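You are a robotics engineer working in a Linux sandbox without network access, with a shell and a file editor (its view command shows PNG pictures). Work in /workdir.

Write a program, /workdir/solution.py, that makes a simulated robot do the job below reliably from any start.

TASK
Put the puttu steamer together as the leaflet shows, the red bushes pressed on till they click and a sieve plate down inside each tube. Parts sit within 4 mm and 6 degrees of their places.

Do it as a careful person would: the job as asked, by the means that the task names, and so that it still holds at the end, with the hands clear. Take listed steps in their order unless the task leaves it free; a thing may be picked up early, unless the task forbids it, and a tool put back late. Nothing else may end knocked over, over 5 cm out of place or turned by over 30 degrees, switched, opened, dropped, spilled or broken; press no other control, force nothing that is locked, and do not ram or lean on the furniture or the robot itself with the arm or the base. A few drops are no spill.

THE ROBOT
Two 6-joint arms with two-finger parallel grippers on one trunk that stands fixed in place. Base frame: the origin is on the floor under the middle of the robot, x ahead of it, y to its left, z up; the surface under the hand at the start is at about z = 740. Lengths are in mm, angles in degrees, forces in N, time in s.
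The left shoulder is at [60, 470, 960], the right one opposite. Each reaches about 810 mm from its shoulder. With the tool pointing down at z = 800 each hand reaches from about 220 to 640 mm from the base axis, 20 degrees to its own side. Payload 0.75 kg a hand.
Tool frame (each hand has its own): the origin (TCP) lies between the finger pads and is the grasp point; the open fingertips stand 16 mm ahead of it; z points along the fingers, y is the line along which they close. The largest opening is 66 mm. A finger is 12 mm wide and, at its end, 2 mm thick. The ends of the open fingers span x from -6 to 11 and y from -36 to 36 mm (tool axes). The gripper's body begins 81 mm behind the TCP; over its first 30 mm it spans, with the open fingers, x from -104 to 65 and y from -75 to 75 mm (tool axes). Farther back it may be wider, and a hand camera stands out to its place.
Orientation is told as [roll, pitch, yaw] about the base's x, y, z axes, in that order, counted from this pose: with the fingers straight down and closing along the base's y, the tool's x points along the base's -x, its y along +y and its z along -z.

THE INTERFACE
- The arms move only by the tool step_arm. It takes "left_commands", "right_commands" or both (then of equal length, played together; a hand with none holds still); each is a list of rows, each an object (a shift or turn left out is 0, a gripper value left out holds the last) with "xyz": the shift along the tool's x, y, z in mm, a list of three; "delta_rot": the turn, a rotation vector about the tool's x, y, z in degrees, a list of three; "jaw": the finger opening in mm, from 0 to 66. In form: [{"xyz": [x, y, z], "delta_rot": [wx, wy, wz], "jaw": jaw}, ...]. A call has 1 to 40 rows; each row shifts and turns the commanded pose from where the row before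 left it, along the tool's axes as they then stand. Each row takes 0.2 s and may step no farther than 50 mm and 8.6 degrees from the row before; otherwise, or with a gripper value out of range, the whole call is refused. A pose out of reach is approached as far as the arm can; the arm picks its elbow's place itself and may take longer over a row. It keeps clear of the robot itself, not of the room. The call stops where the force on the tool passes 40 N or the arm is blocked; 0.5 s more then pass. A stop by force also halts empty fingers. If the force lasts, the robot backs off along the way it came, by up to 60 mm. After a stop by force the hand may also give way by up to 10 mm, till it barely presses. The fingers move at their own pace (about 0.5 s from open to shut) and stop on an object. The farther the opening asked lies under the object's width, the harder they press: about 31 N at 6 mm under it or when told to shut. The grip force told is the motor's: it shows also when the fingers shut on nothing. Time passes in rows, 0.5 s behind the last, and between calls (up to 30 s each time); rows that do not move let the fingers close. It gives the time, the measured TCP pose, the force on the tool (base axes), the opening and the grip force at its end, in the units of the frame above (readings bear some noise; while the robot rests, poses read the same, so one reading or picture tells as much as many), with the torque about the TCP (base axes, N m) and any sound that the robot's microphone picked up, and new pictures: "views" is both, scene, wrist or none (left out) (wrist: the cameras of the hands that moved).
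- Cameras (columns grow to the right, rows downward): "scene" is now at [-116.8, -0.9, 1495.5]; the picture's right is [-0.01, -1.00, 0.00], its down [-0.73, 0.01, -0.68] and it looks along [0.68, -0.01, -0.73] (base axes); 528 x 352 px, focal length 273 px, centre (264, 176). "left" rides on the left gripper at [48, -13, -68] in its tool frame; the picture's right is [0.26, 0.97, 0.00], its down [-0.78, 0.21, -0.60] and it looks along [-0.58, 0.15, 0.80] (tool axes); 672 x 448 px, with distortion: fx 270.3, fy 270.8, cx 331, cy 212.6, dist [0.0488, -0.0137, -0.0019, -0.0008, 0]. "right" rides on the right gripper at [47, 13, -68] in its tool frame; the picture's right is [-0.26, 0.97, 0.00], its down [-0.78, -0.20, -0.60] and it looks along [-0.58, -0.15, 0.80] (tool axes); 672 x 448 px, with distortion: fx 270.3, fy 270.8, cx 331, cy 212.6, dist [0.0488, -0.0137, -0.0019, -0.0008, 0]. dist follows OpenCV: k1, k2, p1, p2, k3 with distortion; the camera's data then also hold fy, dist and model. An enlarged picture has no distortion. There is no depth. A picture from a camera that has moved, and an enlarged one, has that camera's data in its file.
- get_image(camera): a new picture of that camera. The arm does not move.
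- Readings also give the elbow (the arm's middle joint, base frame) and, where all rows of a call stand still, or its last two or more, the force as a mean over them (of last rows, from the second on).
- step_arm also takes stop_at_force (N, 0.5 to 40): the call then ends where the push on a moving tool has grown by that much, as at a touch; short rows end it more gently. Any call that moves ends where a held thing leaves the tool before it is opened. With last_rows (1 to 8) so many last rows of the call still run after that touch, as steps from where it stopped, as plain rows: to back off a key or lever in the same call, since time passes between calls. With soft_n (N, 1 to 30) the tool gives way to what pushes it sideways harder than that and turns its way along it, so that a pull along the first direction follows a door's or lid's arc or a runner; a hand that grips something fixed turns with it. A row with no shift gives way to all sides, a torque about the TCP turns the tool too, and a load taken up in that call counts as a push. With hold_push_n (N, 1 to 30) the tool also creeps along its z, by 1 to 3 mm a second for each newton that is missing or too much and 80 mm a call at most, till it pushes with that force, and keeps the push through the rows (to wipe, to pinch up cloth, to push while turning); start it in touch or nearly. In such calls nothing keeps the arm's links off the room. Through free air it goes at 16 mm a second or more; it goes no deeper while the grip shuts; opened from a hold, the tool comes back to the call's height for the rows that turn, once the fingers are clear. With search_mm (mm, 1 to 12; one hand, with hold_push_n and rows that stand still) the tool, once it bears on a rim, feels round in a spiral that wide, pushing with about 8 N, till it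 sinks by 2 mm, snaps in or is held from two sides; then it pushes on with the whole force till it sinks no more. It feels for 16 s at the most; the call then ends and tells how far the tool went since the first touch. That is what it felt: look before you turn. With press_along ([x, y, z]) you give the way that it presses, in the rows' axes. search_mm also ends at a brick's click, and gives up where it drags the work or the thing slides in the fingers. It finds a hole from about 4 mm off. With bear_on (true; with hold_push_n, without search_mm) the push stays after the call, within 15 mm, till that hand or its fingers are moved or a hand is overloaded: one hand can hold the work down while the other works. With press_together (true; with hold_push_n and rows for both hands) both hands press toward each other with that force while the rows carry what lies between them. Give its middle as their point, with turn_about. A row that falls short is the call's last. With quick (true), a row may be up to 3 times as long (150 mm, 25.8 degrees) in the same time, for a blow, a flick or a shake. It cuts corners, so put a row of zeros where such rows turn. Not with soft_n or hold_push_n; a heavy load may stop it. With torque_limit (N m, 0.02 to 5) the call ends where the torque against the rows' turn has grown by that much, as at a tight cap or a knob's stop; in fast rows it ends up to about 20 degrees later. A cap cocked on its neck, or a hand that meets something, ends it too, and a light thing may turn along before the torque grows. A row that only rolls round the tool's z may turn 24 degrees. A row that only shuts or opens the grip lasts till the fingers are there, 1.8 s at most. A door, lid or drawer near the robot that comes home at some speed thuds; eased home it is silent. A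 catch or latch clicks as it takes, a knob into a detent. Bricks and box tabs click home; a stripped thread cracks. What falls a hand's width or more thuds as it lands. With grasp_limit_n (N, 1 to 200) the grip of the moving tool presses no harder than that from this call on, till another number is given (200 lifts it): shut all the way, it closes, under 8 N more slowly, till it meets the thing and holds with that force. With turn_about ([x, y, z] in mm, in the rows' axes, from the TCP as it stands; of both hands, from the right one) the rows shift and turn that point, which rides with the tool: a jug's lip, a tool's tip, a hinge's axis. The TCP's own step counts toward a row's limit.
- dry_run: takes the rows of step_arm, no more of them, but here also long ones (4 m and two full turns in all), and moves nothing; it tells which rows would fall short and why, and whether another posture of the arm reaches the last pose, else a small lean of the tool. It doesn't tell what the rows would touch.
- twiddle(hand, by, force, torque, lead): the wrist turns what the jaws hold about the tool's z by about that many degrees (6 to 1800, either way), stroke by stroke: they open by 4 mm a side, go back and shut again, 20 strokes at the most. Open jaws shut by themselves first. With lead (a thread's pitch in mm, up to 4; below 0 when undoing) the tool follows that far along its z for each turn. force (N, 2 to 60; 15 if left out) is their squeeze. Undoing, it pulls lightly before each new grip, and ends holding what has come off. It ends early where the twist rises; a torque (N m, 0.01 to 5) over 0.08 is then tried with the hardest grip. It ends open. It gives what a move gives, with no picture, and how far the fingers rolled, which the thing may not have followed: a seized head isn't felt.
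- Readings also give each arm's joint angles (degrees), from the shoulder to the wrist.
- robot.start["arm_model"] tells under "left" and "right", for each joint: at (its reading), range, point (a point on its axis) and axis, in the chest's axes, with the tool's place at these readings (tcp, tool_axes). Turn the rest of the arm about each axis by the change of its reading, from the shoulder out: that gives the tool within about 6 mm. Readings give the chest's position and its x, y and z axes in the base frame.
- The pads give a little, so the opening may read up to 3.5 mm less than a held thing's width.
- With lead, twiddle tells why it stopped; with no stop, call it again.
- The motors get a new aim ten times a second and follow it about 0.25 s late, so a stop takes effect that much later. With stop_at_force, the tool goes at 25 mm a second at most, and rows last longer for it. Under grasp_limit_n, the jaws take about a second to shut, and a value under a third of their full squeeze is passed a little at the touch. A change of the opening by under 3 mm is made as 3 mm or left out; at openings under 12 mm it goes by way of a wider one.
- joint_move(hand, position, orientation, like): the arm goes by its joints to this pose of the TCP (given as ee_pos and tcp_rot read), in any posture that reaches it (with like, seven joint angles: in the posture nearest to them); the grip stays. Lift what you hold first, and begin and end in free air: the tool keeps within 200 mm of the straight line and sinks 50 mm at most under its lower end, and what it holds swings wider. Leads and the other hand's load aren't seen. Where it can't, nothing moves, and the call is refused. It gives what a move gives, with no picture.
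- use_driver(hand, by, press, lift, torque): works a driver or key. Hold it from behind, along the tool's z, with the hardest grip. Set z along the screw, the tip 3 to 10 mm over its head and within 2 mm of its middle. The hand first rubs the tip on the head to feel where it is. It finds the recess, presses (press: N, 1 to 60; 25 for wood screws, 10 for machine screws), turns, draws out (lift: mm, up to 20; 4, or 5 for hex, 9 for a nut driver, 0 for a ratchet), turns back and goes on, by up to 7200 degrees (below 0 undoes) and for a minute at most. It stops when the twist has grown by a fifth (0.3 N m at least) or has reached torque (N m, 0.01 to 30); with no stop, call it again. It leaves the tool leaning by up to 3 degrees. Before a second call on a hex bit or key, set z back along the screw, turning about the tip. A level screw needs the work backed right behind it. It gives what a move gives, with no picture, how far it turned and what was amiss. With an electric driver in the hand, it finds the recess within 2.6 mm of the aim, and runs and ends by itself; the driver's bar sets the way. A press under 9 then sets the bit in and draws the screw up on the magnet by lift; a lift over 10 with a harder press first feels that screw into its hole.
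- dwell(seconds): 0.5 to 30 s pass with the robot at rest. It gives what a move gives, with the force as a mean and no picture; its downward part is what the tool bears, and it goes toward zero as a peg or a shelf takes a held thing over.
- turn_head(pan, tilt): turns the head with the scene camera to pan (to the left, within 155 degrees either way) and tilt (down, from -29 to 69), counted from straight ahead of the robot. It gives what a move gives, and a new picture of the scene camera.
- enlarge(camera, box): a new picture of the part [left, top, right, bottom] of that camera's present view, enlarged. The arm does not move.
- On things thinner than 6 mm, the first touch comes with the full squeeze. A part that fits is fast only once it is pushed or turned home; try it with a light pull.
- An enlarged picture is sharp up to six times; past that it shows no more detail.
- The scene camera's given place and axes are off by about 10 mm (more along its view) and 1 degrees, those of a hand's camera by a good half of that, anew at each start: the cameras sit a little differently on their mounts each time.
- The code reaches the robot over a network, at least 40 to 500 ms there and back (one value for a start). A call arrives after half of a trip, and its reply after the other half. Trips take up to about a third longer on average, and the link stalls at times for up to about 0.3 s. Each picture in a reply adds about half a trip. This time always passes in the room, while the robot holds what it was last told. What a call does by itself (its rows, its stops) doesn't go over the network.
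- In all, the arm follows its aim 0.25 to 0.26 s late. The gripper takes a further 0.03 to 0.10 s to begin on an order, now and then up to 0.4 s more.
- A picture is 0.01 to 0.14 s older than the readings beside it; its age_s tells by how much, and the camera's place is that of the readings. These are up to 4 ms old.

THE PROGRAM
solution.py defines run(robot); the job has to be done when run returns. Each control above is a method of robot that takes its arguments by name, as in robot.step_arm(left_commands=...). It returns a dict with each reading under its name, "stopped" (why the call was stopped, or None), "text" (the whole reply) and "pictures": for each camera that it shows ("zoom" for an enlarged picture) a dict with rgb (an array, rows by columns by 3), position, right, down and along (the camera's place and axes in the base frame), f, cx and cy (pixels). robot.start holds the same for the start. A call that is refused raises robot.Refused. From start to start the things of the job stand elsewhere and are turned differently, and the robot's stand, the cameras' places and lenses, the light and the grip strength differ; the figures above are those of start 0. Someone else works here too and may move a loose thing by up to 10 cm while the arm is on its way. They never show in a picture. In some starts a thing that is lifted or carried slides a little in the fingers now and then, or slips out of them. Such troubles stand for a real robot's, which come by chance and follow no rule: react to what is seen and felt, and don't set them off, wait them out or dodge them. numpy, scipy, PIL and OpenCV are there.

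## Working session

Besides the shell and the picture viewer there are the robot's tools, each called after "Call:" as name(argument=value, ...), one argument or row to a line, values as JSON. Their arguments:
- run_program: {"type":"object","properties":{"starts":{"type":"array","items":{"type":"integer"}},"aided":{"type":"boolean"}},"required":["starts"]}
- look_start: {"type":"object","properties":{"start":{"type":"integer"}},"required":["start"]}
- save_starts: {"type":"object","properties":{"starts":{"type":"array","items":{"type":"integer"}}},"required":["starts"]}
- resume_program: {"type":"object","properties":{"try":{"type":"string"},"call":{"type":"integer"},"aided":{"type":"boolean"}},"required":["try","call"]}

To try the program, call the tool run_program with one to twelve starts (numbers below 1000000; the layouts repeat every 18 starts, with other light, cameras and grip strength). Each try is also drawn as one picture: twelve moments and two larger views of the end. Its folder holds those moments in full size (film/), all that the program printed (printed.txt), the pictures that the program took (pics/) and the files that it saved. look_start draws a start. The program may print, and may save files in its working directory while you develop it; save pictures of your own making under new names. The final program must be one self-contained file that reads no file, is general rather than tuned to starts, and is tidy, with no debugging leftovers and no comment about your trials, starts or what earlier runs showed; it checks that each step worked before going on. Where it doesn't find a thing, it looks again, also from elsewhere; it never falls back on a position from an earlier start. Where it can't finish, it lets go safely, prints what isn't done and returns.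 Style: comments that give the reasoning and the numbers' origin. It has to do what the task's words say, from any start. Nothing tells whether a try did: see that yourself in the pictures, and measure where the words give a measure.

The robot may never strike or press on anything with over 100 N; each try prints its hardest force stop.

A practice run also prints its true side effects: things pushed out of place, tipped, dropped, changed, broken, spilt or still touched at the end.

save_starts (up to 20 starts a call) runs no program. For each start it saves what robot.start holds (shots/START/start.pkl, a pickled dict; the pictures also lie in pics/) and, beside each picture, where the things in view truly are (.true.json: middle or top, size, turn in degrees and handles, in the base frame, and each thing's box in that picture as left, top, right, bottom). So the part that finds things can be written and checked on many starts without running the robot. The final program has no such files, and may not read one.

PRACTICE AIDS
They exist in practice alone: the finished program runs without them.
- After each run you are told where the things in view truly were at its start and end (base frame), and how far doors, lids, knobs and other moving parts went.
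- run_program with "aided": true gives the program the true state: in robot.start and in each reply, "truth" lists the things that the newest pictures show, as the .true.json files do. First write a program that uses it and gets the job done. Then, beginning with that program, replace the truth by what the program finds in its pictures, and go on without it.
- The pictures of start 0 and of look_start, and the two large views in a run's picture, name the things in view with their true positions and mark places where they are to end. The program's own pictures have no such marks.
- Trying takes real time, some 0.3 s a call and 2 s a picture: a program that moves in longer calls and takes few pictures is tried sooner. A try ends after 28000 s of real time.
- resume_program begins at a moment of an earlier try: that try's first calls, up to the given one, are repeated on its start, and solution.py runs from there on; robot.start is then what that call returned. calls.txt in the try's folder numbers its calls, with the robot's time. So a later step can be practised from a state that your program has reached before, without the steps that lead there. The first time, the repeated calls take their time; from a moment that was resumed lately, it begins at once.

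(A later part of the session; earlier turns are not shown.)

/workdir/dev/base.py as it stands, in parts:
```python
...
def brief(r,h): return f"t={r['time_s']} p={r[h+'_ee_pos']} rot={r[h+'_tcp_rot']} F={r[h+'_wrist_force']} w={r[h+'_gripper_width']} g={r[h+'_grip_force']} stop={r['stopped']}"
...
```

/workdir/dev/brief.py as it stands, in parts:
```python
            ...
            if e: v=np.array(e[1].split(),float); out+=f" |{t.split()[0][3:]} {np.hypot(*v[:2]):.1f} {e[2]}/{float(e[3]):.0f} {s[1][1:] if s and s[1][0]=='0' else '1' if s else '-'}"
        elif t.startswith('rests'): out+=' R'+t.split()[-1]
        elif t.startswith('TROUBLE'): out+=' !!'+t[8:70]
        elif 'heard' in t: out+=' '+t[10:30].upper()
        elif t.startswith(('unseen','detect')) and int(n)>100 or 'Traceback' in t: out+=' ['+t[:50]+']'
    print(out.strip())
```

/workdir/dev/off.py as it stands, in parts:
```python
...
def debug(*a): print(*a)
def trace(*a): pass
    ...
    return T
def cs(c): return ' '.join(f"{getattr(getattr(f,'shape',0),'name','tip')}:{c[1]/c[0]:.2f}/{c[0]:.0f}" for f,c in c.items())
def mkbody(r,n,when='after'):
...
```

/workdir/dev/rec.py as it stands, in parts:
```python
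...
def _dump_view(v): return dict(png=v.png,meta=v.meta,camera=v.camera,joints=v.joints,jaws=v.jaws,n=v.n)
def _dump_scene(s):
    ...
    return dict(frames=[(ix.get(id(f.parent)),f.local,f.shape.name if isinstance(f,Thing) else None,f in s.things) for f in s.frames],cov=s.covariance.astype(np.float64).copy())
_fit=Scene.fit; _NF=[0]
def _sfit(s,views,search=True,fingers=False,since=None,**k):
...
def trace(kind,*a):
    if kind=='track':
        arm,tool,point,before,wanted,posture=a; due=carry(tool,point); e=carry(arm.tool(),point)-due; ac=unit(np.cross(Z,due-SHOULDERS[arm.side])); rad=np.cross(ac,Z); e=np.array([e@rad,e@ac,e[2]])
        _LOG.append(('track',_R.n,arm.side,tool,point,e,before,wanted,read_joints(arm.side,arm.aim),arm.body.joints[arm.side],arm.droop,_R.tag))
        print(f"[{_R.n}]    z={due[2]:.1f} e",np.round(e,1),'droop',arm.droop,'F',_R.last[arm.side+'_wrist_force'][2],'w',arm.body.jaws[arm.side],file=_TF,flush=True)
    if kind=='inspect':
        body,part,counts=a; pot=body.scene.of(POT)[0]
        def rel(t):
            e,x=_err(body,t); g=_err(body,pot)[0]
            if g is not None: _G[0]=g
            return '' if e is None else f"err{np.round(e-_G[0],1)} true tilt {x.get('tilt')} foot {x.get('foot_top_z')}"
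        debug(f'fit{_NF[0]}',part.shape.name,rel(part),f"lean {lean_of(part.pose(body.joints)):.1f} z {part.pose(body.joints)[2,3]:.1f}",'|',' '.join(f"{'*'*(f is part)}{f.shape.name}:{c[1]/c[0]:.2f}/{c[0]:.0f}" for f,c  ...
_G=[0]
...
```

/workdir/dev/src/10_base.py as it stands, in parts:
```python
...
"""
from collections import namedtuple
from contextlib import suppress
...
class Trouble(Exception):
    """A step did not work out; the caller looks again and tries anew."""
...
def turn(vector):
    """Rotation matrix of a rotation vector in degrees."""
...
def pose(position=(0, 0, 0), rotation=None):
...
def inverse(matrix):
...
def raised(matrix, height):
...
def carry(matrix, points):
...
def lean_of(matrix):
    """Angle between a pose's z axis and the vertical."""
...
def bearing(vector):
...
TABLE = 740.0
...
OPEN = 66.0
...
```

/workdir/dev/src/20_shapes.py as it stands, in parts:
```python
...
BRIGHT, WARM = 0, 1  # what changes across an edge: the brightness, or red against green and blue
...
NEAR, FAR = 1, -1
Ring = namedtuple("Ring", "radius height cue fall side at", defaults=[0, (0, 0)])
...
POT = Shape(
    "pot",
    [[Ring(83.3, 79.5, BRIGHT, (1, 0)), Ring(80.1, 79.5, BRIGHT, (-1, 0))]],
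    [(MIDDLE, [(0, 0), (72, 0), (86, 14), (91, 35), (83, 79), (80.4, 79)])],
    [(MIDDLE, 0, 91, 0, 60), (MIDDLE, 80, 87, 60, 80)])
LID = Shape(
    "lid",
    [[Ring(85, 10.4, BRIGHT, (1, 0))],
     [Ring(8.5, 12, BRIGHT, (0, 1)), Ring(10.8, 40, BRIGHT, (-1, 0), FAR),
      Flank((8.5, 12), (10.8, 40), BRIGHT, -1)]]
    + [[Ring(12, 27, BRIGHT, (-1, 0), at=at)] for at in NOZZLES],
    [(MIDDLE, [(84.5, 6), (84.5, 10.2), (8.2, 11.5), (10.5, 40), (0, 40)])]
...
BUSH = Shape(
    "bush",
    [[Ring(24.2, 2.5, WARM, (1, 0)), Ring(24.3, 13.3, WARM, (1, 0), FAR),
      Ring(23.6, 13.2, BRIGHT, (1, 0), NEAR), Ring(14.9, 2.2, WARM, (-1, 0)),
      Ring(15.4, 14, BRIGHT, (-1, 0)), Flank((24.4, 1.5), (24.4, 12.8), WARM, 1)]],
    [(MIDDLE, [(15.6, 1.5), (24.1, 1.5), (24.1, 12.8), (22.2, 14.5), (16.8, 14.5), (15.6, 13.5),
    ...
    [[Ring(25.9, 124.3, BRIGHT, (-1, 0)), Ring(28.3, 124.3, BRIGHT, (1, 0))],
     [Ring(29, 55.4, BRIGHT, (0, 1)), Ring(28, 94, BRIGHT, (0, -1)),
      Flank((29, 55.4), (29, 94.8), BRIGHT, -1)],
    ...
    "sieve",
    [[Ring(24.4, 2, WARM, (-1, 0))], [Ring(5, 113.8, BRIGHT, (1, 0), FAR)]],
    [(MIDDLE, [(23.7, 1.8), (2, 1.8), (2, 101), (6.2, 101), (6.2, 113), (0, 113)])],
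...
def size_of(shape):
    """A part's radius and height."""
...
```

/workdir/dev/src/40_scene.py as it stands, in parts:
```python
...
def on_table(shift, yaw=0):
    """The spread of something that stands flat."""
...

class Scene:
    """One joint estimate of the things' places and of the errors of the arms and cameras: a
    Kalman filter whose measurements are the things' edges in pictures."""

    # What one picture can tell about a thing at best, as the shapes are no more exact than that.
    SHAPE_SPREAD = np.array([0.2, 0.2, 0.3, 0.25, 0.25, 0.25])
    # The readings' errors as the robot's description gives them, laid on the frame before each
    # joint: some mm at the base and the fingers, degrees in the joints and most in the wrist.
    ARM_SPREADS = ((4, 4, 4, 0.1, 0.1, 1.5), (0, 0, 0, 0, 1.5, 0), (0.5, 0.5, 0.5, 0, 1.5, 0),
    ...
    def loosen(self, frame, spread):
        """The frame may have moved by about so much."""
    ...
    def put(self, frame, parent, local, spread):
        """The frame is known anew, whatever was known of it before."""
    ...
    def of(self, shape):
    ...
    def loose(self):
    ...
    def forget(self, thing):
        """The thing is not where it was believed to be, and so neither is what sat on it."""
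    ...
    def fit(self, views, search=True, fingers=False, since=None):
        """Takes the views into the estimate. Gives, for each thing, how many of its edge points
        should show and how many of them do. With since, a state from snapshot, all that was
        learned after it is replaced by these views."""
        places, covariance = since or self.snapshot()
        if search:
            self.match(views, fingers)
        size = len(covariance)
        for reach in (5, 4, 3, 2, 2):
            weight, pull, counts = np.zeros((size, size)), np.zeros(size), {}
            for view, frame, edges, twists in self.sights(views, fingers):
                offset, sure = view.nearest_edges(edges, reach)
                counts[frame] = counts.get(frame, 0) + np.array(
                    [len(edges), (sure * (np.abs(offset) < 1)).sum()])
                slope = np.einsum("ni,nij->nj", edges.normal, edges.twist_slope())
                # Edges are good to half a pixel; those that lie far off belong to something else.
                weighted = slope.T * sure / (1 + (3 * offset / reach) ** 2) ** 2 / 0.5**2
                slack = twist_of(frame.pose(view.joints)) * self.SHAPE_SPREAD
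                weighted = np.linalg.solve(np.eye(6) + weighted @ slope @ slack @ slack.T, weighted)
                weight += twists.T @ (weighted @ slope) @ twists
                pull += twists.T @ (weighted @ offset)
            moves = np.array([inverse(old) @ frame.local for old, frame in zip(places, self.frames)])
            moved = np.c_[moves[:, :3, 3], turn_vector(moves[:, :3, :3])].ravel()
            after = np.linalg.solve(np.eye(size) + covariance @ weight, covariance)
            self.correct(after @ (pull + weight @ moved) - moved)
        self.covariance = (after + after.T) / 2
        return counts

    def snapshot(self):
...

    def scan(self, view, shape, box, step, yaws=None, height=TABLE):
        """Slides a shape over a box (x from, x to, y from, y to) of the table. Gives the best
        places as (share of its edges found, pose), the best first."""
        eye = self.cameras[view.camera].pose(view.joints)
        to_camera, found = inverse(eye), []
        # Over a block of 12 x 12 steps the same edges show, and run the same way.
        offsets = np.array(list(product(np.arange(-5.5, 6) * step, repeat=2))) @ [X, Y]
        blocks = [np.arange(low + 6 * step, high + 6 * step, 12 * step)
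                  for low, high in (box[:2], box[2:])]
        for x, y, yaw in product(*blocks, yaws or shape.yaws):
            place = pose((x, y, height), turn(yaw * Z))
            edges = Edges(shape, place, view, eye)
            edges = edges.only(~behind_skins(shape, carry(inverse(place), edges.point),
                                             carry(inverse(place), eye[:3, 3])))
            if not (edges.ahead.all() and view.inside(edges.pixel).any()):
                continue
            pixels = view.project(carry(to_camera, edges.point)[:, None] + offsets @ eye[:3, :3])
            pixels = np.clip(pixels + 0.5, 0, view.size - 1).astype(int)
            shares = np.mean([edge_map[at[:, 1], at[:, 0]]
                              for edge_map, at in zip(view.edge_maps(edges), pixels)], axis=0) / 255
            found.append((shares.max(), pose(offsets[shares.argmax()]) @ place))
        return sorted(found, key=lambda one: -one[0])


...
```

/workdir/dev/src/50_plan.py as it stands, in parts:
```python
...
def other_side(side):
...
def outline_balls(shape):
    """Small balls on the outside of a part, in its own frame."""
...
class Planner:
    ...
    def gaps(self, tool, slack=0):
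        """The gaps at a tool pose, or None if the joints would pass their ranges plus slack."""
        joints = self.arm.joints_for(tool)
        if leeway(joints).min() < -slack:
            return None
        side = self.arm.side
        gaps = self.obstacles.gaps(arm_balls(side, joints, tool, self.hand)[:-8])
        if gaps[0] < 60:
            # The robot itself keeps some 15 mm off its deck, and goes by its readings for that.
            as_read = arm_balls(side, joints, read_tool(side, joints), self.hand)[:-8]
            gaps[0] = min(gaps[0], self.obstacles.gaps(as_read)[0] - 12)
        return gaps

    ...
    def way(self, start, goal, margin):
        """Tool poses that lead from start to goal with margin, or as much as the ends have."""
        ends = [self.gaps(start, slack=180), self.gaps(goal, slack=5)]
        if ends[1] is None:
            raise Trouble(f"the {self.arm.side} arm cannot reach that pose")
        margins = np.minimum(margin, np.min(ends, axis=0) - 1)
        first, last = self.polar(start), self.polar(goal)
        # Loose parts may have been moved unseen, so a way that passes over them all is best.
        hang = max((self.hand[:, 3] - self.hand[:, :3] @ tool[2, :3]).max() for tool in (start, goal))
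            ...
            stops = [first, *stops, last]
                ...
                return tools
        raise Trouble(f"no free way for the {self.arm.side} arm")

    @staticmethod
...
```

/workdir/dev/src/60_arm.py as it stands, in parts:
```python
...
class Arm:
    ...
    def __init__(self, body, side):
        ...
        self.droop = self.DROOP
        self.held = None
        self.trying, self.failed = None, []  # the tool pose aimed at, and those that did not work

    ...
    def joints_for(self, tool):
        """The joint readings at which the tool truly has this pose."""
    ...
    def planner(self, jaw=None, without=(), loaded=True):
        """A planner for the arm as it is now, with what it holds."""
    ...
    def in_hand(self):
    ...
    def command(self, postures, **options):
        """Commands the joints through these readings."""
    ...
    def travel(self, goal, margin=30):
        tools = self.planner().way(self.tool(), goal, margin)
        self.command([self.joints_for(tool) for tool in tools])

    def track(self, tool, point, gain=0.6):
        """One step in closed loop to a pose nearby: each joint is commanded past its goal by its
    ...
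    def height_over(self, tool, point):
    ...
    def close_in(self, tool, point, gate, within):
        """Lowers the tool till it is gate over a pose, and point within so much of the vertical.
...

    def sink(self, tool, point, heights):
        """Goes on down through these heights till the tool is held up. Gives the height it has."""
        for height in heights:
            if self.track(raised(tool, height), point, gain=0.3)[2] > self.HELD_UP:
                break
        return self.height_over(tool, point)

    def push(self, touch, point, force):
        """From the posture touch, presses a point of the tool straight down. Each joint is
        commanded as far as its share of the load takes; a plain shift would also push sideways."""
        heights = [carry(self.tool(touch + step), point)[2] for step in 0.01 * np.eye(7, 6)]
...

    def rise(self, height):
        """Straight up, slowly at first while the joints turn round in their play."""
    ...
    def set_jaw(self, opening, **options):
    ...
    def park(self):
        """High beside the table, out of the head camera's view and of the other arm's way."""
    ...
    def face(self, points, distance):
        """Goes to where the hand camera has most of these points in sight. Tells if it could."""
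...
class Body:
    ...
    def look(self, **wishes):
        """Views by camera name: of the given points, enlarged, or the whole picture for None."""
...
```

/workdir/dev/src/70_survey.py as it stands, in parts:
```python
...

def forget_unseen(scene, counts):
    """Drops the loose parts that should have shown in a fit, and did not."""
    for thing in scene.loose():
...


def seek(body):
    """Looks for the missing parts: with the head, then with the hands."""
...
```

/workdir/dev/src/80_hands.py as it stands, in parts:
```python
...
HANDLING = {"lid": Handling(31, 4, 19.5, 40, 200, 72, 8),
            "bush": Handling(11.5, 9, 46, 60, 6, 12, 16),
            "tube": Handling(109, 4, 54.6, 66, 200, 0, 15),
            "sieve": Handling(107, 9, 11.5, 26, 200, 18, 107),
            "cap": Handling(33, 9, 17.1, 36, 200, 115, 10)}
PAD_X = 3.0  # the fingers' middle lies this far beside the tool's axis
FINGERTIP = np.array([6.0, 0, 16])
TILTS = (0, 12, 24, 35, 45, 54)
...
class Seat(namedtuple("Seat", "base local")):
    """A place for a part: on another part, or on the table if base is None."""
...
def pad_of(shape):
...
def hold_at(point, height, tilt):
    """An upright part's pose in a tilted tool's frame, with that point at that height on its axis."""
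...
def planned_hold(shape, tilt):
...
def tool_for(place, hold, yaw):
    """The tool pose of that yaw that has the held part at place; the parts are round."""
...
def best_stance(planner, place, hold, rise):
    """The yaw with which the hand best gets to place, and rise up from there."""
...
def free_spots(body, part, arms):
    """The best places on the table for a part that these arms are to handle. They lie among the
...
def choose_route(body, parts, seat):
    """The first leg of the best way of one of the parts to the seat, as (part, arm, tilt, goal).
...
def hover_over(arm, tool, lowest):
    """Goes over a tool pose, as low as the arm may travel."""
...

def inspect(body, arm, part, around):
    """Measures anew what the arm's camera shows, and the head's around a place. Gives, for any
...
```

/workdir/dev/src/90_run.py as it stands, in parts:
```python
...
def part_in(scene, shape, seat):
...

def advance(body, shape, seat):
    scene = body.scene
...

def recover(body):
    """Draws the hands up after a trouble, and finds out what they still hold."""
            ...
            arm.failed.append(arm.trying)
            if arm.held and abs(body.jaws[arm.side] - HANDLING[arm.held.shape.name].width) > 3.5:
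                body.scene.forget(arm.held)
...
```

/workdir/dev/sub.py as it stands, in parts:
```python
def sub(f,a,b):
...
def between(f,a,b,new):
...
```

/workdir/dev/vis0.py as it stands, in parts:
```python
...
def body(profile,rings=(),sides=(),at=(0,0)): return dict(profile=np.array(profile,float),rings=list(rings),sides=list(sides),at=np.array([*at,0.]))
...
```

```bash
cd /workdir/dev; cat > e1.py <<'E'
from sub import *
sub('20_shapes.py',"Ring(5, 113.8,","Ring(5.1, 113.4,")
sub('20_shapes.py',"Ring(29, 55.4, BRIGHT, (0, 1)), Ring(28, 94, BRIGHT, (0, -1)),","Ring(29, 55.4, BRIGHT, (0, 1), NEAR), Ring(27.9, 94.9, BRIGHT, (0, -1), NEAR),")
sub('20_shapes.py',"Ring(12, 27,","Ring(12.15, 27,")
sub('40_scene.py','''    def scan(self''','''    def restore(self, snapshot):
        places, covariance = snapshot
        self.covariance = covariance.copy()
        for frame, place in zip(self.frames, places):
            frame.local = place

    def fit_doubting(self, views, doubts):
        """As fit. But each doubt (frame, spread, thing) says that this frame may have jumped by so
        much; that is taken as true if clearly more of that thing's edges are then found."""
        start = self.snapshot()
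        best = self.fit(views), self.snapshot()
        for frame, spread, thing in doubts:
            if best[0][thing].share < 0.7:
                self.restore(start)
                self.loosen(frame, spread)
                sights = self.fit(views)
                if sights[thing].share > max(1.3 * best[0][thing].share, 0.4):
                    debug("jumped", thing.shape.name, best[0][thing], sights[thing])
                    best = sights, self.snapshot()
        self.restore(best[1])
        return best[0]

    def scan(self''')
sub('40_scene.py',"        return counts\n","        return {thing: Sight(*counts.get(thing, (0, 0))) for thing in self.things}\n")
sub('40_scene.py',"""Gives, for each thing, how many of its edge points
        should show and how many of them do. With since, a state from snapshot, all that was
        learned after it is replaced by these views.\"\"\"""","""Gives a Sight for each thing. With since, a state
        from snapshot, all that was learned after it is replaced by these views.\"\"\"""")
sub('40_scene.py','''class Scene:''','''class Sight(namedtuple("Sight", "due found")):
    """How many of a thing's edge points should have shown in some views, and how many did."""

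    @property
    def share(self):
        return self.found / max(self.due, 15)

    @property
    def gone(self):
        return self.due >= 20 and self.share < 0.3


class Scene:''')
between('70_survey.py',"def forget_unseen(","def seek(body)",'''def forget_unseen(scene, sights):
    """Drops the loose parts that should have shown in a fit, and did not."""
    for thing in scene.loose():
        if sights[thing].gone and not any(other.parent is thing for other in scene.things):
            debug("unseen", thing.shape.name, thing.pose()[:2, 3].round(), sights[thing])
            scene.forget(thing)


''')
between('60_arm.py',"    def sink(self","    def push(self",'''    def sink(self, tool, point, heights):
        """Goes on down through these heights till the tool is held up. Gives the height it has.
        A joint that merely sticks comes loose when the step is repeated."""
        for height in heights:
            if all(self.track(raised(tool, height), point, gain=0.35)[2] > self.HELD_UP
                   for _ in range(3)):
                break
        return self.height_over(tool, point)

''')
sub('60_arm.py',"""        tools = self.planner().way(self.tool(), goal, margin)
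        self.command([self.joints_for(tool) for tool in tools])""","""        planner, start = self.planner(), self.tool()
        tools = planner.way(start, goal, margin) or planner.way(start, goal, 0.6 * margin)
        if not tools:
            raise Trouble(f"no free way for the {self.side} arm")
        self.command([self.joints_for(tool) for tool in tools])""")
sub('50_plan.py','''        raise Trouble(f"no free way for the {self.arm.side} arm")
''','''        return None
''')
sub('50_plan.py','''            raise Trouble(f"the {self.arm.side} arm cannot reach that pose")
''','''            return None
''')
sub('50_plan.py','''with margin, or as much as the ends have.''','''with margin, or as much as the ends have; or None.''')
sub('80_hands.py','200, 18, 107)','200, 20, 105)')
sub('80_hands.py','200, 115, 10)','200, 116, 9)')
between('80_hands.py',"def inspect(",None,'''def inspect(body, arm, part, around, jump=None):
    """Measures anew what the arm's camera shows, and the head's around a place. The part may have
    slid in the hand, or else moved by jump. Gives the Sight of each thing."""
    scene = body.scene
    scene.loosen(scene.tools[arm.side], (0.4, 0.4, 0.4, 0.1, 0.1, 0.1))  # beyond the arm's model
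    doubts = [(part, jump, part)] if jump else []
    if arm.held:
        scene.loosen(arm.grip, (0.8, 0.3, 0.8, 0.3, 0.8, 0.6))
        doubts = [(arm.grip, (6, 0.5, 6, 2, 8, 3), part)]
        if part.shape is BUSH:  # the pads give by 2 mm; the rest is the rubber's squash
            part.squash[1, 1] = min(1, (body.jaws[arm.side] + 2) / (2 * size_of(BUSH)[0]))
    # The pot slides easily, and all the rest with it.
    for stack in scene.of(POT):
        doubts += [(stack, on_table(8, yaw=4), lid) for lid in scene.of(LID) if lid.parent is stack]
    corners = around[:3, 3] + np.array(list(product((-70, 70), (-90, 90), (-10, 150))))
    sights = scene.fit_doubting(body.look(**{arm.side: None, "scene": corners}), doubts)
    trace("inspect", body, part, sights)
    return sights


def take(body, arm, part, tilt):
    scene, handling = body.scene, HANDLING[part.shape.name]
    hold, pad = planned_hold(part.shape, tilt), pad_of(part.shape)
    yaw = best_stance(arm.planner(handling.opening, without=[part]), part.pose(), hold, 65).yaw
    arm.set_jaw(OPEN)
    entry = size_of(part.shape)[1] - handling.height + 16 - handling.pad  # fingertips at its top
    hover_over(arm, tool_for(part.pose(), hold, yaw), entry + 35)
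    scene.loosen(part, on_table(2, yaw=2 * (part.shape is LID)))
    sight = inspect(body, arm, part, part.pose(), jump=on_table(10, yaw=10 * (part.shape is LID)))[part]
    if sight.due < 40 and arm.face(carry(part.pose(), outline_balls(part.shape)[:, :3]), 230):
        sight = inspect(body, arm, part, part.pose())[part]
        hover_over(arm, tool_for(part.pose(), hold, yaw), entry + 35)
    if sight.share < 0.45:
        scene.forget(part)
        raise Trouble(f"the {part.shape.name} is not where it was")
    tool = tool_for(part.pose(), hold, yaw)
    arm.set_jaw(handling.opening)
    height = arm.close_in(tool, pad, entry + 3, within=1.5)
    if arm.sink(tool, pad, np.linspace(height, 0, int(height / 3) + 2)[1:]) > 3.5:
        raise Trouble(f"the fingers met something over the {part.shape.name}")
    arm.set_jaw(0, grasp_limit_n=handling.force)
    debug("width", body.jaws[arm.side], "off", carry(inverse(arm.tool()), carry(tool, pad)) - pad)
    if not grips(body, arm, part):
        raise Trouble(f"the fingers missed the {part.shape.name}")
    # The closing fingers bring the part to their middle. All but the lid are round, and are told
    # with their y along the fingers' from now on.
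    held = inverse(arm.tool() @ pose(pad)) @ part.pose()
    held[1, 3] -= carry(held, handling.height * Z)[1]
    if part.shape is not LID:
        held = held @ pose(rotation=turn((bearing(held[1]) - 90) * Z))
    scene.put(arm.grip, scene.tools[arm.side], pose(pad), (1, 0.7, 1, 0.5, 0.7, 0.7))
    scene.put(part, arm.grip, held, (0, 0, 0, 0, 0, 3 * (part.shape is LID)))
    arm.held = part
    arm.rise(45)
    inspect(body, arm, part, part.pose(body.joints))


def grips(body, arm, part):
    return abs(body.jaws[arm.side] - HANDLING[part.shape.name].width) < 3.5


def leave(body, arm, seat, aside):
    """Sets the held part down in its seat, aiming aside by so much along and across the hand."""
    scene, part = body.scene, arm.held
    handling, name = HANDLING[part.shape.name], part.shape.name
    entry = handling.entry if seat.base else 4
    yaw = stance_to_leave(arm, seat).yaw
    if yaw is None:
        raise Trouble(f"the {arm.side} arm cannot set the {name} down as it holds it")
    hover_over(arm, tool_for(seat.pose(), arm.in_hand(), yaw), entry + 35)
    inspect(body, arm, part, raised(seat.pose(), entry / 2))
    tool, foot = tool_for(seat.pose(), arm.in_hand(), yaw), arm.in_hand()[:3, 3]
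    height = arm.close_in(pose(turn(yaw * Z) @ (*aside, 0)) @ tool, foot, entry + 4,
                          within=0.7 if seat.base else 2)
    # Short steps where it meets the rim and the seat, longer ones between. A bush stops early.
    heights = np.r_[np.arange(height - 2.5, max(entry - 8, 0), -2.5), np.arange(entry - 12, 6, -6),
                    np.arange(np.clip(entry - 9, 0, 6), -5 + 4 * (part.shape is BUSH), -2.5)]
    height = arm.sink(pose(turn(yaw * Z) @ (*aside, 0)) @ tool, foot, heights)
    debug("rests at", round(height, 1))
    if height > np.clip(entry - 4, 4, 12) or not grips(body, arm, part):
        raise Trouble(f"the {name} stays {height:.0f} mm over its place")
    spin = bearing((inverse(seat.pose()) @ part.pose(body.joints))[:, 0])
    arm.set_jaw(handling.opening)
    arm.held, part.squash = None, np.eye(4)
    scene.put(part, seat.base, seat.local @ pose(rotation=turn(spin * Z)),
              (1, 1, 0.5, 0.2, 0.2, 2 * (part.shape is LID)) if seat.base else on_table(2))
    arm.rise(50)
    check_seated(body, arm, part, seat)


def stance_to_leave(arm, seat):
    handling = HANDLING[arm.held.shape.name]
    return best_stance(arm.planner(handling.opening, loaded=False), seat.pose(), arm.in_hand(),
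                       45 + (handling.entry if seat.base else 4))


def check_seated(body, arm, part, seat):
    """Raises Trouble unless the pictures show the part in its seat."""
    sight = inspect(body, arm, part, seat.pose(), jump=(4, 4, 8, 6, 6, 0))[part]
    off = inverse(seat.local) @ part.local
    debug("sits", off[:3, 3], round(lean_of(off), 1))
    if sight.gone:
        body.scene.forget(part)
        raise Trouble(f"the {part.shape.name} is not where it was left")
    if seat.base and (np.linalg.norm(off[:3, 3]) > 3.5 or lean_of(off) > 4):
        body.scene.put(part, None, part.pose(), (1, 1, 1, 2, 2, 0))
        raise Trouble(f"the {part.shape.name} does not sit right")


def press(body, bush, seat):
    """Presses a bush home with a fingertip on either side of the nozzle, till it clicks."""
    scene, opening, top = body.scene, 39, size_of(BUSH)[1]
    stances = [(best_stance(arm.planner(opening, without=[bush]), bush.pose(), hold, 40), tilt, arm, hold)
               for arm in body.arms.values() for tilt in TILTS
               for hold in [hold_at(FINGERTIP, top, tilt)]]
    (_, yaw), _, arm, hold = min(stances, key=lambda one: one[0].cost + (one[1] / 30) ** 2
                                 + np.linalg.norm(one[2].tool()[:2, 3] - bush.pose()[:2, 3]) / 300)
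    if yaw is None:
        raise Trouble("neither arm can press the bush")
    body.arms[other_side(arm.side)].park()
    hover_over(arm, tool_for(bush.pose(), hold, yaw), 35)
    inspect(body, arm, bush, bush.pose())
    tool = tool_for(bush.pose(), hold, yaw)
    arm.set_jaw(opening)
    height = arm.close_in(tool, FINGERTIP, 5, within=1)
    arm.sink(tool, FINGERTIP, np.arange(height - 2.5, -3, -2.5))
    touch, clicks = body.joints[arm.side], body.clicks
    for force in range(12, 37, 4):  # push fits take up to 30 N, and the robot stops at 40
        arm.push(touch, FINGERTIP, force)
        if body.clicks > clicks:
            break
    debug("pressed", force, _R.last[arm.side + "_wrist_force"])
    arm.command([touch])
    bush.home = body.clicks > clicks
    arm.rise(50)
    scene.loosen(scene.of(POT)[0], on_table(1, yaw=0.5))
    check_seated(body, arm, bush, seat)
    if not bush.home:
        raise Trouble("the bush did not click")


''')
between('90_run.py',"def advance(","def recover(",'''# Where to aim when a part keeps landing on the rim of its seat, along and across the hand.
AIMS = ((0, 0), (0, 0), (2, 0), (-2, 0), (0, 2), (0, -2))


def goal_for_held(body, arm, seat):
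    """The seat, as long as it is worth trying with this hold; else a place on the table."""
    if arm.misses < len(AIMS) and stance_to_leave(arm, seat).cost < 25:
        return seat
    spots = [Seat(None, place) for arms in (body.arms.values(), [arm])
             for place in free_spots(body, arm.held, arms)]
    return min(spots, key=lambda spot: stance_to_leave(arm, spot).cost + 0.3 * spots.index(spot))


def advance(body, shape, seat):
    """Brings a part one move nearer to being home in the seat."""
    scene = body.scene
    arm = next((arm for arm in body.arms.values() if arm.held), None)
    if arm:
        part, goal = arm.held, goal_for_held(body, arm, seat)
        arm.misses += 1
    elif part := part_in(scene, shape, seat):
        if shape is BUSH:
            press(body, part, seat)
        else:
            check_seated(body, body.arms["left"], part, seat)
        part.home = True
        return
    else:
        for arm in body.arms.values():
            arm.park()
        parts = [part for part in scene.loose() if part.shape is shape]
        astray = [part for part in parts if part.pose()[2, 3] > TABLE + 30]  # askew on the seat
        part, arm, tilt, goal = choose_route(body, astray or parts, seat)
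        take(body, arm, part, tilt)
        arm.misses = 1
    clicks = body.clicks
    leave(body, arm, goal, AIMS[arm.misses - 1] if goal is seat else (0, 0))
    part.home = goal is seat and (shape is not BUSH or body.clicks > clicks)


''')
sub('90_run.py',"if arm.held and abs(body.jaws[arm.side] - HANDLING[arm.held.shape.name].width) > 3.5:","if arm.held and not grips(body, arm, arm.held):")
sub('60_arm.py',"        self.held = None\n","        self.held, self.misses = None, 0  # the part in the hand, and how often it was offered up\n")
sub('10_base.py',"from collections import namedtuple","from collections import namedtuple")
E
python3 e1.py; sed -i 's/for f,c in counts.items() if f is part or c\[1\]\/c\[0\]<0.5/for f,c in counts.items() if c[0] and (f is part or c[1]\/c[0]<0.5)/' rec.py
python3 - <<'E'
s=open('/workdir/dev/rec.py').read()
a=s.index("_fit=Scene.fit"); b=s.index("_TN=")
s=s[:a]+'''_NF=[0]; _IN=[0]
def _wrap(fn):
    def f(s,views,*a,**k):
        before=_dump_scene(s); _IN[0]+=1; out=fn(s,views,*a,**k); _IN[0]-=1
        if _R and not _IN[0]:
            _NF[0]+=1; _pk.dump(dict(before=before,after=_dump_scene(s),views=[_dump_view(v) for v in views],n=_R.n,truth=_R.truth),open(f'fit{_NF[0]:03d}.pkl','wb'))
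        return out
    return f
Scene.fit=_wrap(Scene.fit); Scene.fit_doubting=_wrap(Scene.fit_doubting)
'''+s[b:]
open('/workdir/dev/rec.py','w').write(s)
s=open('/workdir/dev/brief.py').read()
s=s.replace("t.startswith(('unseen','detect')) and int(n)>100","t.startswith(('unseen','jumped')) or t.startswith('detect') and int(n)>100").replace("' ['+t[:50]+']'","' ['+re.sub(r'Sight|np.float64|due=|found=|(?<=\\.\\d)\\d+|[()]','',t)[:60]+']'").replace("        elif t.startswith('rests')","        elif t.startswith('pressed'): out+=' P'+t.split()[1]\n        elif t.startswith('rests')")
open('/workdir/dev/brief.py','w').write(s)
E
sed -i 's/for f,c in c.items())$/for f,c in c.items() if c[0])/' off.py; ./build.sh dev; df -h /workdir | tail -1; du -sh ../runs/024_start0
```

```text
/dev/vda        252G  3.2G   78G   4% /
177M	../runs/024_start0
```

Call:
run_program(
  starts=[2,5,6,7,8,9,10,11],
  aided=true,
)

```text
start 2: the program ran to its end; ended at 1433 s after 1377 calls; force stops 0; side effects: none; picture: runs/025_start2/film.png
truly, at the start (base frame, mm): steamer pot middle [512.0, 129.0, 780.0], turned -90.0 degrees; nozzle lid middle [537.0, 387.0, 762.0], turned -18.0 degrees; puttu tube middle [585.0, -189.0, 803.0], turned 55.0 degrees; sieve plate middle [360.0, 51.0, 797.0], turned 169.0 degrees; vented cap middle [343.0, -70.0, 760.0], turned -115.0 degrees; puttu tube middle [550.0, -86.0, 803.0], turned -90.0 degrees; sieve plate middle [503.0, -8.0, 797.0], turned 74.0 degrees; vented cap middle [460.0, -181.0, 760.0], turned 67.0 degrees; puttu tube middle [417.0, -329.0, 803.0], turned -14.0 degrees; sieve plate middle [560.0, -306.0, 797.0], turned 143.0 degrees; vented cap middle [336.0, -205.0, 760.0], turned -93.0 degrees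; rubber bush middle [358.0, 192.0, 747.0], turned 85.0 degrees; rubber bush middle [307.0, 277.0, 747.0], turned 121.0 degrees; rubber bush middle [298.0, 409.0, 747.0], turned -99.0 degrees
truly, at the end (base frame, mm): steamer pot middle [512.0, 129.0, 780.0], turned -90.0 degrees; nozzle lid middle [511.0, 129.0, 834.0], turned -44.0 degrees; puttu tube middle [524.0, 84.0, 886.0], turned 106.0 degrees; vented cap middle [543.0, 162.0, 960.0], turned -87.0 degrees; puttu tube middle [465.0, 140.0, 886.0], turned -46.0 degrees; vented cap middle [523.0, 85.0, 960.0], turned 36.0 degrees; puttu tube middle [544.0, 162.0, 886.0], turned 38.0 degrees; vented cap middle [465.0, 140.0, 960.0], turned -11.0 degrees
cpu 98 calls 1377

start 5: the program ran to its end; ended at 924 s after 619 calls; force stops 0; side effects: none; picture: runs/025_start5/film.png
truly, at the start (base frame, mm): steamer pot middle [496.0, 65.0, 780.0], turned -89.0 degrees; nozzle lid middle [560.0, 285.0, 762.0], turned -70.0 degrees; puttu tube middle [632.0, -206.0, 803.0], turned -38.0 degrees; sieve plate middle [477.0, -121.0, 797.0], turned -28.0 degrees; vented cap middle [357.0, -87.0, 760.0], turned 44.0 degrees; puttu tube middle [701.0, -76.0, 803.0], turned 141.0 degrees; sieve plate middle [568.0, -89.0, 797.0], turned 146.0 degrees; vented cap middle [446.0, -250.0, 760.0], turned -98.0 degrees; puttu tube middle [732.0, -334.0, 803.0], turned 103.0 degrees; sieve plate middle [536.0, -331.0, 797.0], turned -167.0 degrees; vented cap middle [494.0, -454.0, 760.0], turned -17.0 degrees; rubber bush middle [377.0, 244.0, 747.0], turned 22.0 degrees; rubber bush middle [366.0, 381.0, 747.0], turned -50.0 degrees; rubber bush middle [473.0, 446.0, 747.0], turned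 -141.0 degrees
truly, at the end (base frame, mm): steamer pot middle [496.0, 65.0, 780.0], turned -89.0 degrees; nozzle lid middle [494.0, 65.0, 834.0], turned -76.0 degrees; puttu tube middle [541.0, 77.0, 886.0], turned 16.0 degrees; sieve plate middle [477.0, -121.0, 797.0], turned -28.0 degrees; vented cap middle [357.0, -87.0, 760.0], turned 44.0 degrees; puttu tube middle [701.0, -76.0, 803.0], turned 141.0 degrees; sieve plate middle [568.0, -89.0, 797.0], turned 146.0 degrees; vented cap middle [446.0, -250.0, 760.0], turned -98.0 degrees; puttu tube middle [481.0, 21.0, 886.0], turned 141.0 degrees; sieve plate middle [536.0, -331.0, 797.0], turned -167.0 degrees; vented cap middle [494.0, -454.0, 760.0], turned -17.0 degrees; rubber bush middle [540.0, 77.0, 832.0], turned -24.0 degrees; rubber bush middle [461.0, 99.0, 832.0], turned -76.0 degrees; rubber bush middle [482.0, 20.0, 832.0], turned 78.0 degrees
the lid is not where it was
neither arm can bring a tube to its place
neither arm can bring a tube to its place
neither arm can bring a tube to its place
neither arm can bring a tube to its place
neither arm can bring a tube to its place
neither arm can bring a tube to its place
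neither arm can bring a tube to its place
cpu 45 calls 619

start 6: the program ran to its end; ended at 1389 s after 1200 calls; force stops 0; side effects: none; picture: runs/025_start6/film.png
truly, at the start (base frame, mm): steamer pot middle [394.0, 66.0, 780.0], turned 87.0 degrees; nozzle lid middle [441.0, 320.0, 762.0], turned -168.0 degrees; puttu tube middle [447.0, -94.0, 803.0], turned -127.0 degrees; sieve plate middle [321.0, -391.0, 797.0], turned -88.0 degrees; vented cap middle [433.0, -394.0, 760.0], turned 3.0 degrees; puttu tube middle [638.0, -341.0, 803.0], turned -158.0 degrees; sieve plate middle [599.0, -158.0, 797.0], turned -151.0 degrees; vented cap middle [229.0, -6.0, 760.0], turned 158.0 degrees; puttu tube middle [391.0, -238.0, 803.0], turned 157.0 degrees; sieve plate middle [286.0, -128.0, 797.0], turned 85.0 degrees; vented cap middle [233.0, -242.0, 760.0], turned -151.0 degrees; rubber bush middle [210.0, 173.0, 747.0], turned 138.0 degrees; rubber bush middle [273.0, 251.0, 747.0], turned 90.0 degrees; rubber bush middle [209.0, 351.0, 747.0], turned 37.0 degrees; leaflet middle [672.0, 270.0, 873.0], turned -95.0 degrees
truly, at the end (base frame, mm): steamer pot middle [394.0, 66.0, 780.0], turned 87.0 degrees; nozzle lid middle [394.0, 67.0, 834.0], turned 119.0 degrees; puttu tube middle [434.0, 43.0, 886.0], turned -162.0 degrees; vented cap middle [394.0, 113.0, 960.0], turned 111.0 degrees; puttu tube middle [395.0, 114.0, 886.0], turned -95.0 degrees; vented cap middle [433.0, 43.0, 960.0], turned -135.0 degrees; puttu tube middle [354.0, 45.0, 886.0], turned 123.0 degrees; vented cap middle [353.0, 44.0, 960.0], turned 126.0 degrees
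cpu 75 calls 1200

start 7: the program ran to its end; ended at 538 s after 431 calls; force stops 0; side effects: none; picture: runs/025_start7/film.png
truly, at the start (base frame, mm): steamer pot middle [370.0, 33.0, 780.0], turned -84.0 degrees; nozzle lid middle [347.0, 251.0, 762.0], turned 90.0 degrees; puttu tube middle [457.0, -132.0, 803.0], turned -94.0 degrees; sieve plate middle [358.0, -358.0, 797.0], turned -68.0 degrees; vented cap middle [226.0, -142.0, 760.0], turned 26.0 degrees; puttu tube middle [455.0, -210.0, 803.0], turned -90.0 degrees; sieve plate middle [651.0, -167.0, 797.0], turned -161.0 degrees; vented cap middle [269.0, -252.0, 760.0], turned -173.0 degrees; puttu tube middle [493.0, -312.0, 803.0], turned -27.0 degrees; sieve plate middle [379.0, -151.0, 797.0], turned -172.0 degrees; vented cap middle [549.0, -149.0, 760.0], turned -106.0 degrees; rubber bush middle [248.0, 425.0, 747.0], turned -9.0 degrees; rubber bush middle [392.0, 431.0, 747.0], turned 100.0 degrees; leaflet middle [689.0, 160.0, 873.0], turned -98.0 degrees
truly, at the end (base frame, mm): steamer pot middle [370.0, 33.0, 780.0], turned -84.0 degrees; nozzle lid middle [371.0, 32.0, 834.0], turned 73.0 degrees; puttu tube middle [457.0, -132.0, 803.0], turned -94.0 degrees; sieve plate middle [358.0, -358.0, 797.0], turned -68.0 degrees; vented cap middle [226.0, -142.0, 760.0], turned 26.0 degrees; puttu tube middle [455.0, -210.0, 803.0], turned -90.0 degrees; sieve plate middle [651.0, -167.0, 797.0], turned -161.0 degrees; vented cap middle [269.0, -252.0, 760.0], turned -173.0 degrees; puttu tube middle [493.0, -312.0, 803.0], turned -27.0 degrees; sieve plate middle [379.0, -151.0, 797.0], turned -172.0 degrees; vented cap middle [549.0, -149.0, 760.0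], turned -106.0 degrees; rubber bush middle [381.0, -14.0, 832.0], turned 54.0 degrees; rubber bush middle [405.0, 64.0, 832.0], turned -18.0 degrees
neither arm can bring a bush to its place
neither arm can bring a bush to its place
neither arm can bring a bush to its place
neither arm can bring a bush to its place
neither arm can bring a bush to its place
neither arm can bring a bush to its place
neither arm can bring a bush to its place
neither arm can bring a bush to its place
cpu 52 calls 431

start 8: the program ran to its end; ended at 1576 s after 1362 calls; force stops 0; side effects: none; picture: runs/025_start8/film.png
truly, at the start (base frame, mm): steamer pot middle [455.0, 150.0, 780.0], turned -95.0 degrees; nozzle lid middle [473.0, 416.0, 762.0], turned -73.0 degrees; puttu tube middle [414.0, -17.0, 803.0], turned 17.0 degrees; sieve plate middle [506.0, -2.0, 797.0], turned -161.0 degrees; vented cap middle [290.0, 9.0, 760.0], turned 114.0 degrees; puttu tube middle [555.0, -91.0, 803.0], turned 7.0 degrees; sieve plate middle [442.0, -113.0, 797.0], turned 162.0 degrees; vented cap middle [332.0, -319.0, 760.0], turned -128.0 degrees; puttu tube middle [449.0, -244.0, 803.0], turned 16.0 degrees; sieve plate middle [695.0, -179.0, 797.0], turned 19.0 degrees; vented cap middle [243.0, -108.0, 760.0], turned 114.0 degrees; rubber bush middle [275.0, 286.0, 747.0], turned -60.0 degrees; rubber bush middle [238.0, 397.0, 747.0], turned -102.0 degrees; rubber bush middle [372.0, 574.0, 747.0], turned -180.0 degrees
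truly, at the end (base frame, mm): steamer pot middle [455.0, 150.0, 780.0], turned -96.0 degrees; nozzle lid middle [456.0, 150.0, 834.0], turned -105.0 degrees; puttu tube middle [502.0, 138.0, 886.0], turned 34.0 degrees; vented cap middle [502.0, 137.0, 960.0], turned -175.0 degrees; puttu tube middle [422.0, 117.0, 886.0], turned -2.0 degrees; vented cap middle [422.0, 117.0, 960.0], turned -9.0 degrees; puttu tube middle [444.0, 195.0, 886.0], turned 65.0 degrees; sieve plate middle [422.0, 116.0, 901.0], turned 91.0 degrees; vented cap middle [444.0, 194.0, 960.0], turned -179.0 degrees
cpu 105 calls 1362

start 9: the program ran to its end; ended at 1715 s after 1344 calls; force stops 0; side effects: none; picture: runs/025_start9/film.png
truly, at the start (base frame, mm): steamer pot middle [421.0, 200.0, 780.0], turned -168.0 degrees; nozzle lid middle [453.0, 511.0, 762.0], turned 14.0 degrees; puttu tube middle [678.0, 104.0, 803.0], turned 19.0 degrees; sieve plate middle [594.0, 110.0, 797.0], turned 90.0 degrees; vented cap middle [401.0, 2.0, 760.0], turned 174.0 degrees; puttu tube middle [321.0, 5.0, 803.0], turned 94.0 degrees; sieve plate middle [503.0, -16.0, 797.0], turned -18.0 degrees; vented cap middle [497.0, -286.0, 760.0], turned 94.0 degrees; puttu tube middle [456.0, -124.0, 803.0], turned 12.0 degrees; sieve plate middle [262.0, -95.0, 797.0], turned 158.0 degrees; vented cap middle [658.0, -138.0, 760.0], turned 74.0 degrees; rubber bush middle [253.0, 263.0, 747.0], turned 109.0 degrees; rubber bush middle [270.0, 111.0, 747.0], turned -101.0 degrees; rubber bush middle [242.0, 541.0, 747.0], turned -23.0 degrees; leaflet middle [733.0, 435.0, 873.0], turned -77.0 degrees
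truly, at the end (base frame, mm): steamer pot middle [421.0, 200.0, 780.0], turned -169.0 degrees; nozzle lid middle [421.0, 200.0, 834.0], turned -30.0 degrees; puttu tube middle [374.0, 199.0, 886.0], turned 55.0 degrees; vented cap middle [444.0, 239.0, 960.0], turned -162.0 degrees; puttu tube middle [444.0, 159.0, 886.0], turned 116.0 degrees; vented cap middle [444.0, 159.0, 960.0], turned -172.0 degrees; puttu tube middle [444.0, 240.0, 886.0], turned 55.0 degrees; vented cap middle [373.0, 199.0, 960.0], turned -168.0 degrees
cpu 90 calls 1344

start 10: the program ran to its end; ended at 2045 s after 1487 calls; force stops 0; side effects: none; picture: runs/025_start10/film.png
truly, at the start (base frame, mm): steamer pot middle [406.0, 12.0, 780.0], turned -92.0 degrees; nozzle lid middle [494.0, 268.0, 762.0], turned -123.0 degrees; puttu tube middle [495.0, -195.0, 803.0], turned -76.0 degrees; sieve plate middle [559.0, -43.0, 797.0], turned -125.0 degrees; vented cap middle [450.0, -460.0, 760.0], turned -36.0 degrees; puttu tube middle [300.0, -367.0, 803.0], turned -15.0 degrees; sieve plate middle [282.0, -248.0, 797.0], turned -42.0 degrees; vented cap middle [685.0, -75.0, 760.0], turned 55.0 degrees; puttu tube middle [493.0, -283.0, 803.0], turned 72.0 degrees; sieve plate middle [381.0, -311.0, 797.0], turned 92.0 degrees; vented cap middle [410.0, -156.0, 760.0], turned -90.0 degrees; rubber bush middle [257.0, 115.0, 747.0], turned 159.0 degrees; rubber bush middle [311.0, 219.0, 747.0], turned 174.0 degrees; rubber bush middle [306.0, 373.0, 747.0], turned -98.0 degrees; leaflet middle [749.0, 213.0, 873.0], turned -95.0 degrees
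truly, at the end (base frame, mm): steamer pot middle [406.0, 12.0, 780.0], turned -92.0 degrees; nozzle lid middle [405.0, 12.0, 834.0], turned -150.0 degrees; puttu tube middle [429.0, -28.0, 886.0], turned -29.0 degrees; sieve plate middle [559.0, -43.0, 797.0], turned -125.0 degrees; vented cap middle [450.0, -460.0, 760.0], turned -36.0 degrees; puttu tube middle [357.0, 13.0, 886.0], turned -84.0 degrees; sieve plate middle [429.0, -28.0, 901.0], turned -113.0 degrees; vented cap middle [685.0, -75.0, 760.0], turned 55.0 degrees; puttu tube middle [428.0, 53.0, 886.0], turned 55.0 degrees; sieve plate middle [428.0, 53.0, 901.0], turned 74.0 degrees; vented cap middle [410.0, -156.0, 760.0], turned -90.0 degrees
the sieve does not sit right
the sieve is not where it was
a sieve is not found
a sieve is not found
a sieve is not found
a sieve is not found
a sieve is not found
a sieve is not found
cpu 119 calls 1487

start 11: the program ran to its end; ended at 1738 s after 1202 calls; force stops 0; side effects: none; picture: runs/025_start11/film.png
truly, at the start (base frame, mm): steamer pot middle [365.0, 48.0, 780.0], turned -88.0 degrees; nozzle lid middle [498.0, 338.0, 762.0], turned 3.0 degrees; puttu tube middle [361.0, -147.0, 803.0], turned 58.0 degrees; sieve plate middle [402.0, -242.0, 797.0], turned 1.0 degrees; vented cap middle [249.0, -165.0, 760.0], turned -9.0 degrees; puttu tube middle [659.0, -289.0, 803.0], turned 112.0 degrees; sieve plate middle [515.0, -31.0, 797.0], turned 147.0 degrees; vented cap middle [517.0, -392.0, 760.0], turned -126.0 degrees; puttu tube middle [220.0, -289.0, 803.0], turned -56.0 degrees; sieve plate middle [220.0, -61.0, 797.0], turned -127.0 degrees; vented cap middle [561.0, -253.0, 760.0], turned 46.0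 degrees; rubber bush middle [351.0, 302.0, 747.0], turned 172.0 degrees; rubber bush middle [306.0, 208.0, 747.0], turned 82.0 degrees; rubber bush middle [220.0, 332.0, 747.0], turned 78.0 degrees
truly, at the end (base frame, mm): steamer pot middle [365.0, 48.0, 780.0], turned -88.0 degrees; nozzle lid middle [364.0, 48.0, 834.0], turned -4.0 degrees; puttu tube middle [404.0, 22.0, 886.0], turned 20.0 degrees; sieve plate middle [368.0, 95.0, 901.0], turned 19.0 degrees; vented cap middle [321.0, 27.0, 960.0], turned -81.0 degrees; puttu tube middle [368.0, 95.0, 886.0], turned 97.0 degrees; sieve plate middle [322.0, 27.0, 901.0], turned 145.0 degrees; vented cap middle [403.0, 21.0, 960.0], turned -21.0 degrees; puttu tube middle [322.0, 28.0, 886.0], turned -163.0 degrees; sieve plate middle [404.0, 21.0, 901.0], turned -125.0 degrees; vented cap middle [367.0, 96.0, 960.0], turned 40.0 degrees
cpu 76 calls 1202
```

```bash
cd /workdir/dev; ls; ls src; wc -l src/*; ls ../runs | tail -12
```

```text
G.pkl
base.py
brief.py
build.sh
cams0.pkl
cams3.pkl
cams6.pkl
deck.py
e1.py
edgestat.py
fing.py
fing2.py
fr.py
fr2.py
geo0.py
geo1.py
geo2.py
grip.py
k1.py
k2.py
k3.py
kin0.py
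mont.py
moves.py
off.py
plant.py
plot.py
pnp.py
rec.py
show.py
slide.py
src
sub.py
t1.py
t2.py
t3.py
t4.py
tr.py
trk.py
tune.py
vis0.py
x
10_base.py
20_shapes.py
30_view.py
40_scene.py
50_plan.py
60_arm.py
70_survey.py
80_hands.py
90_run.py
  154 src/10_base.py
  147 src/20_shapes.py
  128 src/30_view.py
  297 src/40_scene.py
  150 src/50_plan.py
  238 src/60_arm.py
  125 src/70_survey.py
  264 src/80_hands.py
  105 src/90_run.py
 1608 total
024_start0
024_start1
024_start3
024_start4
025_start10
025_start11
025_start2
025_start5
025_start6
025_start7
025_start8
025_start9
```

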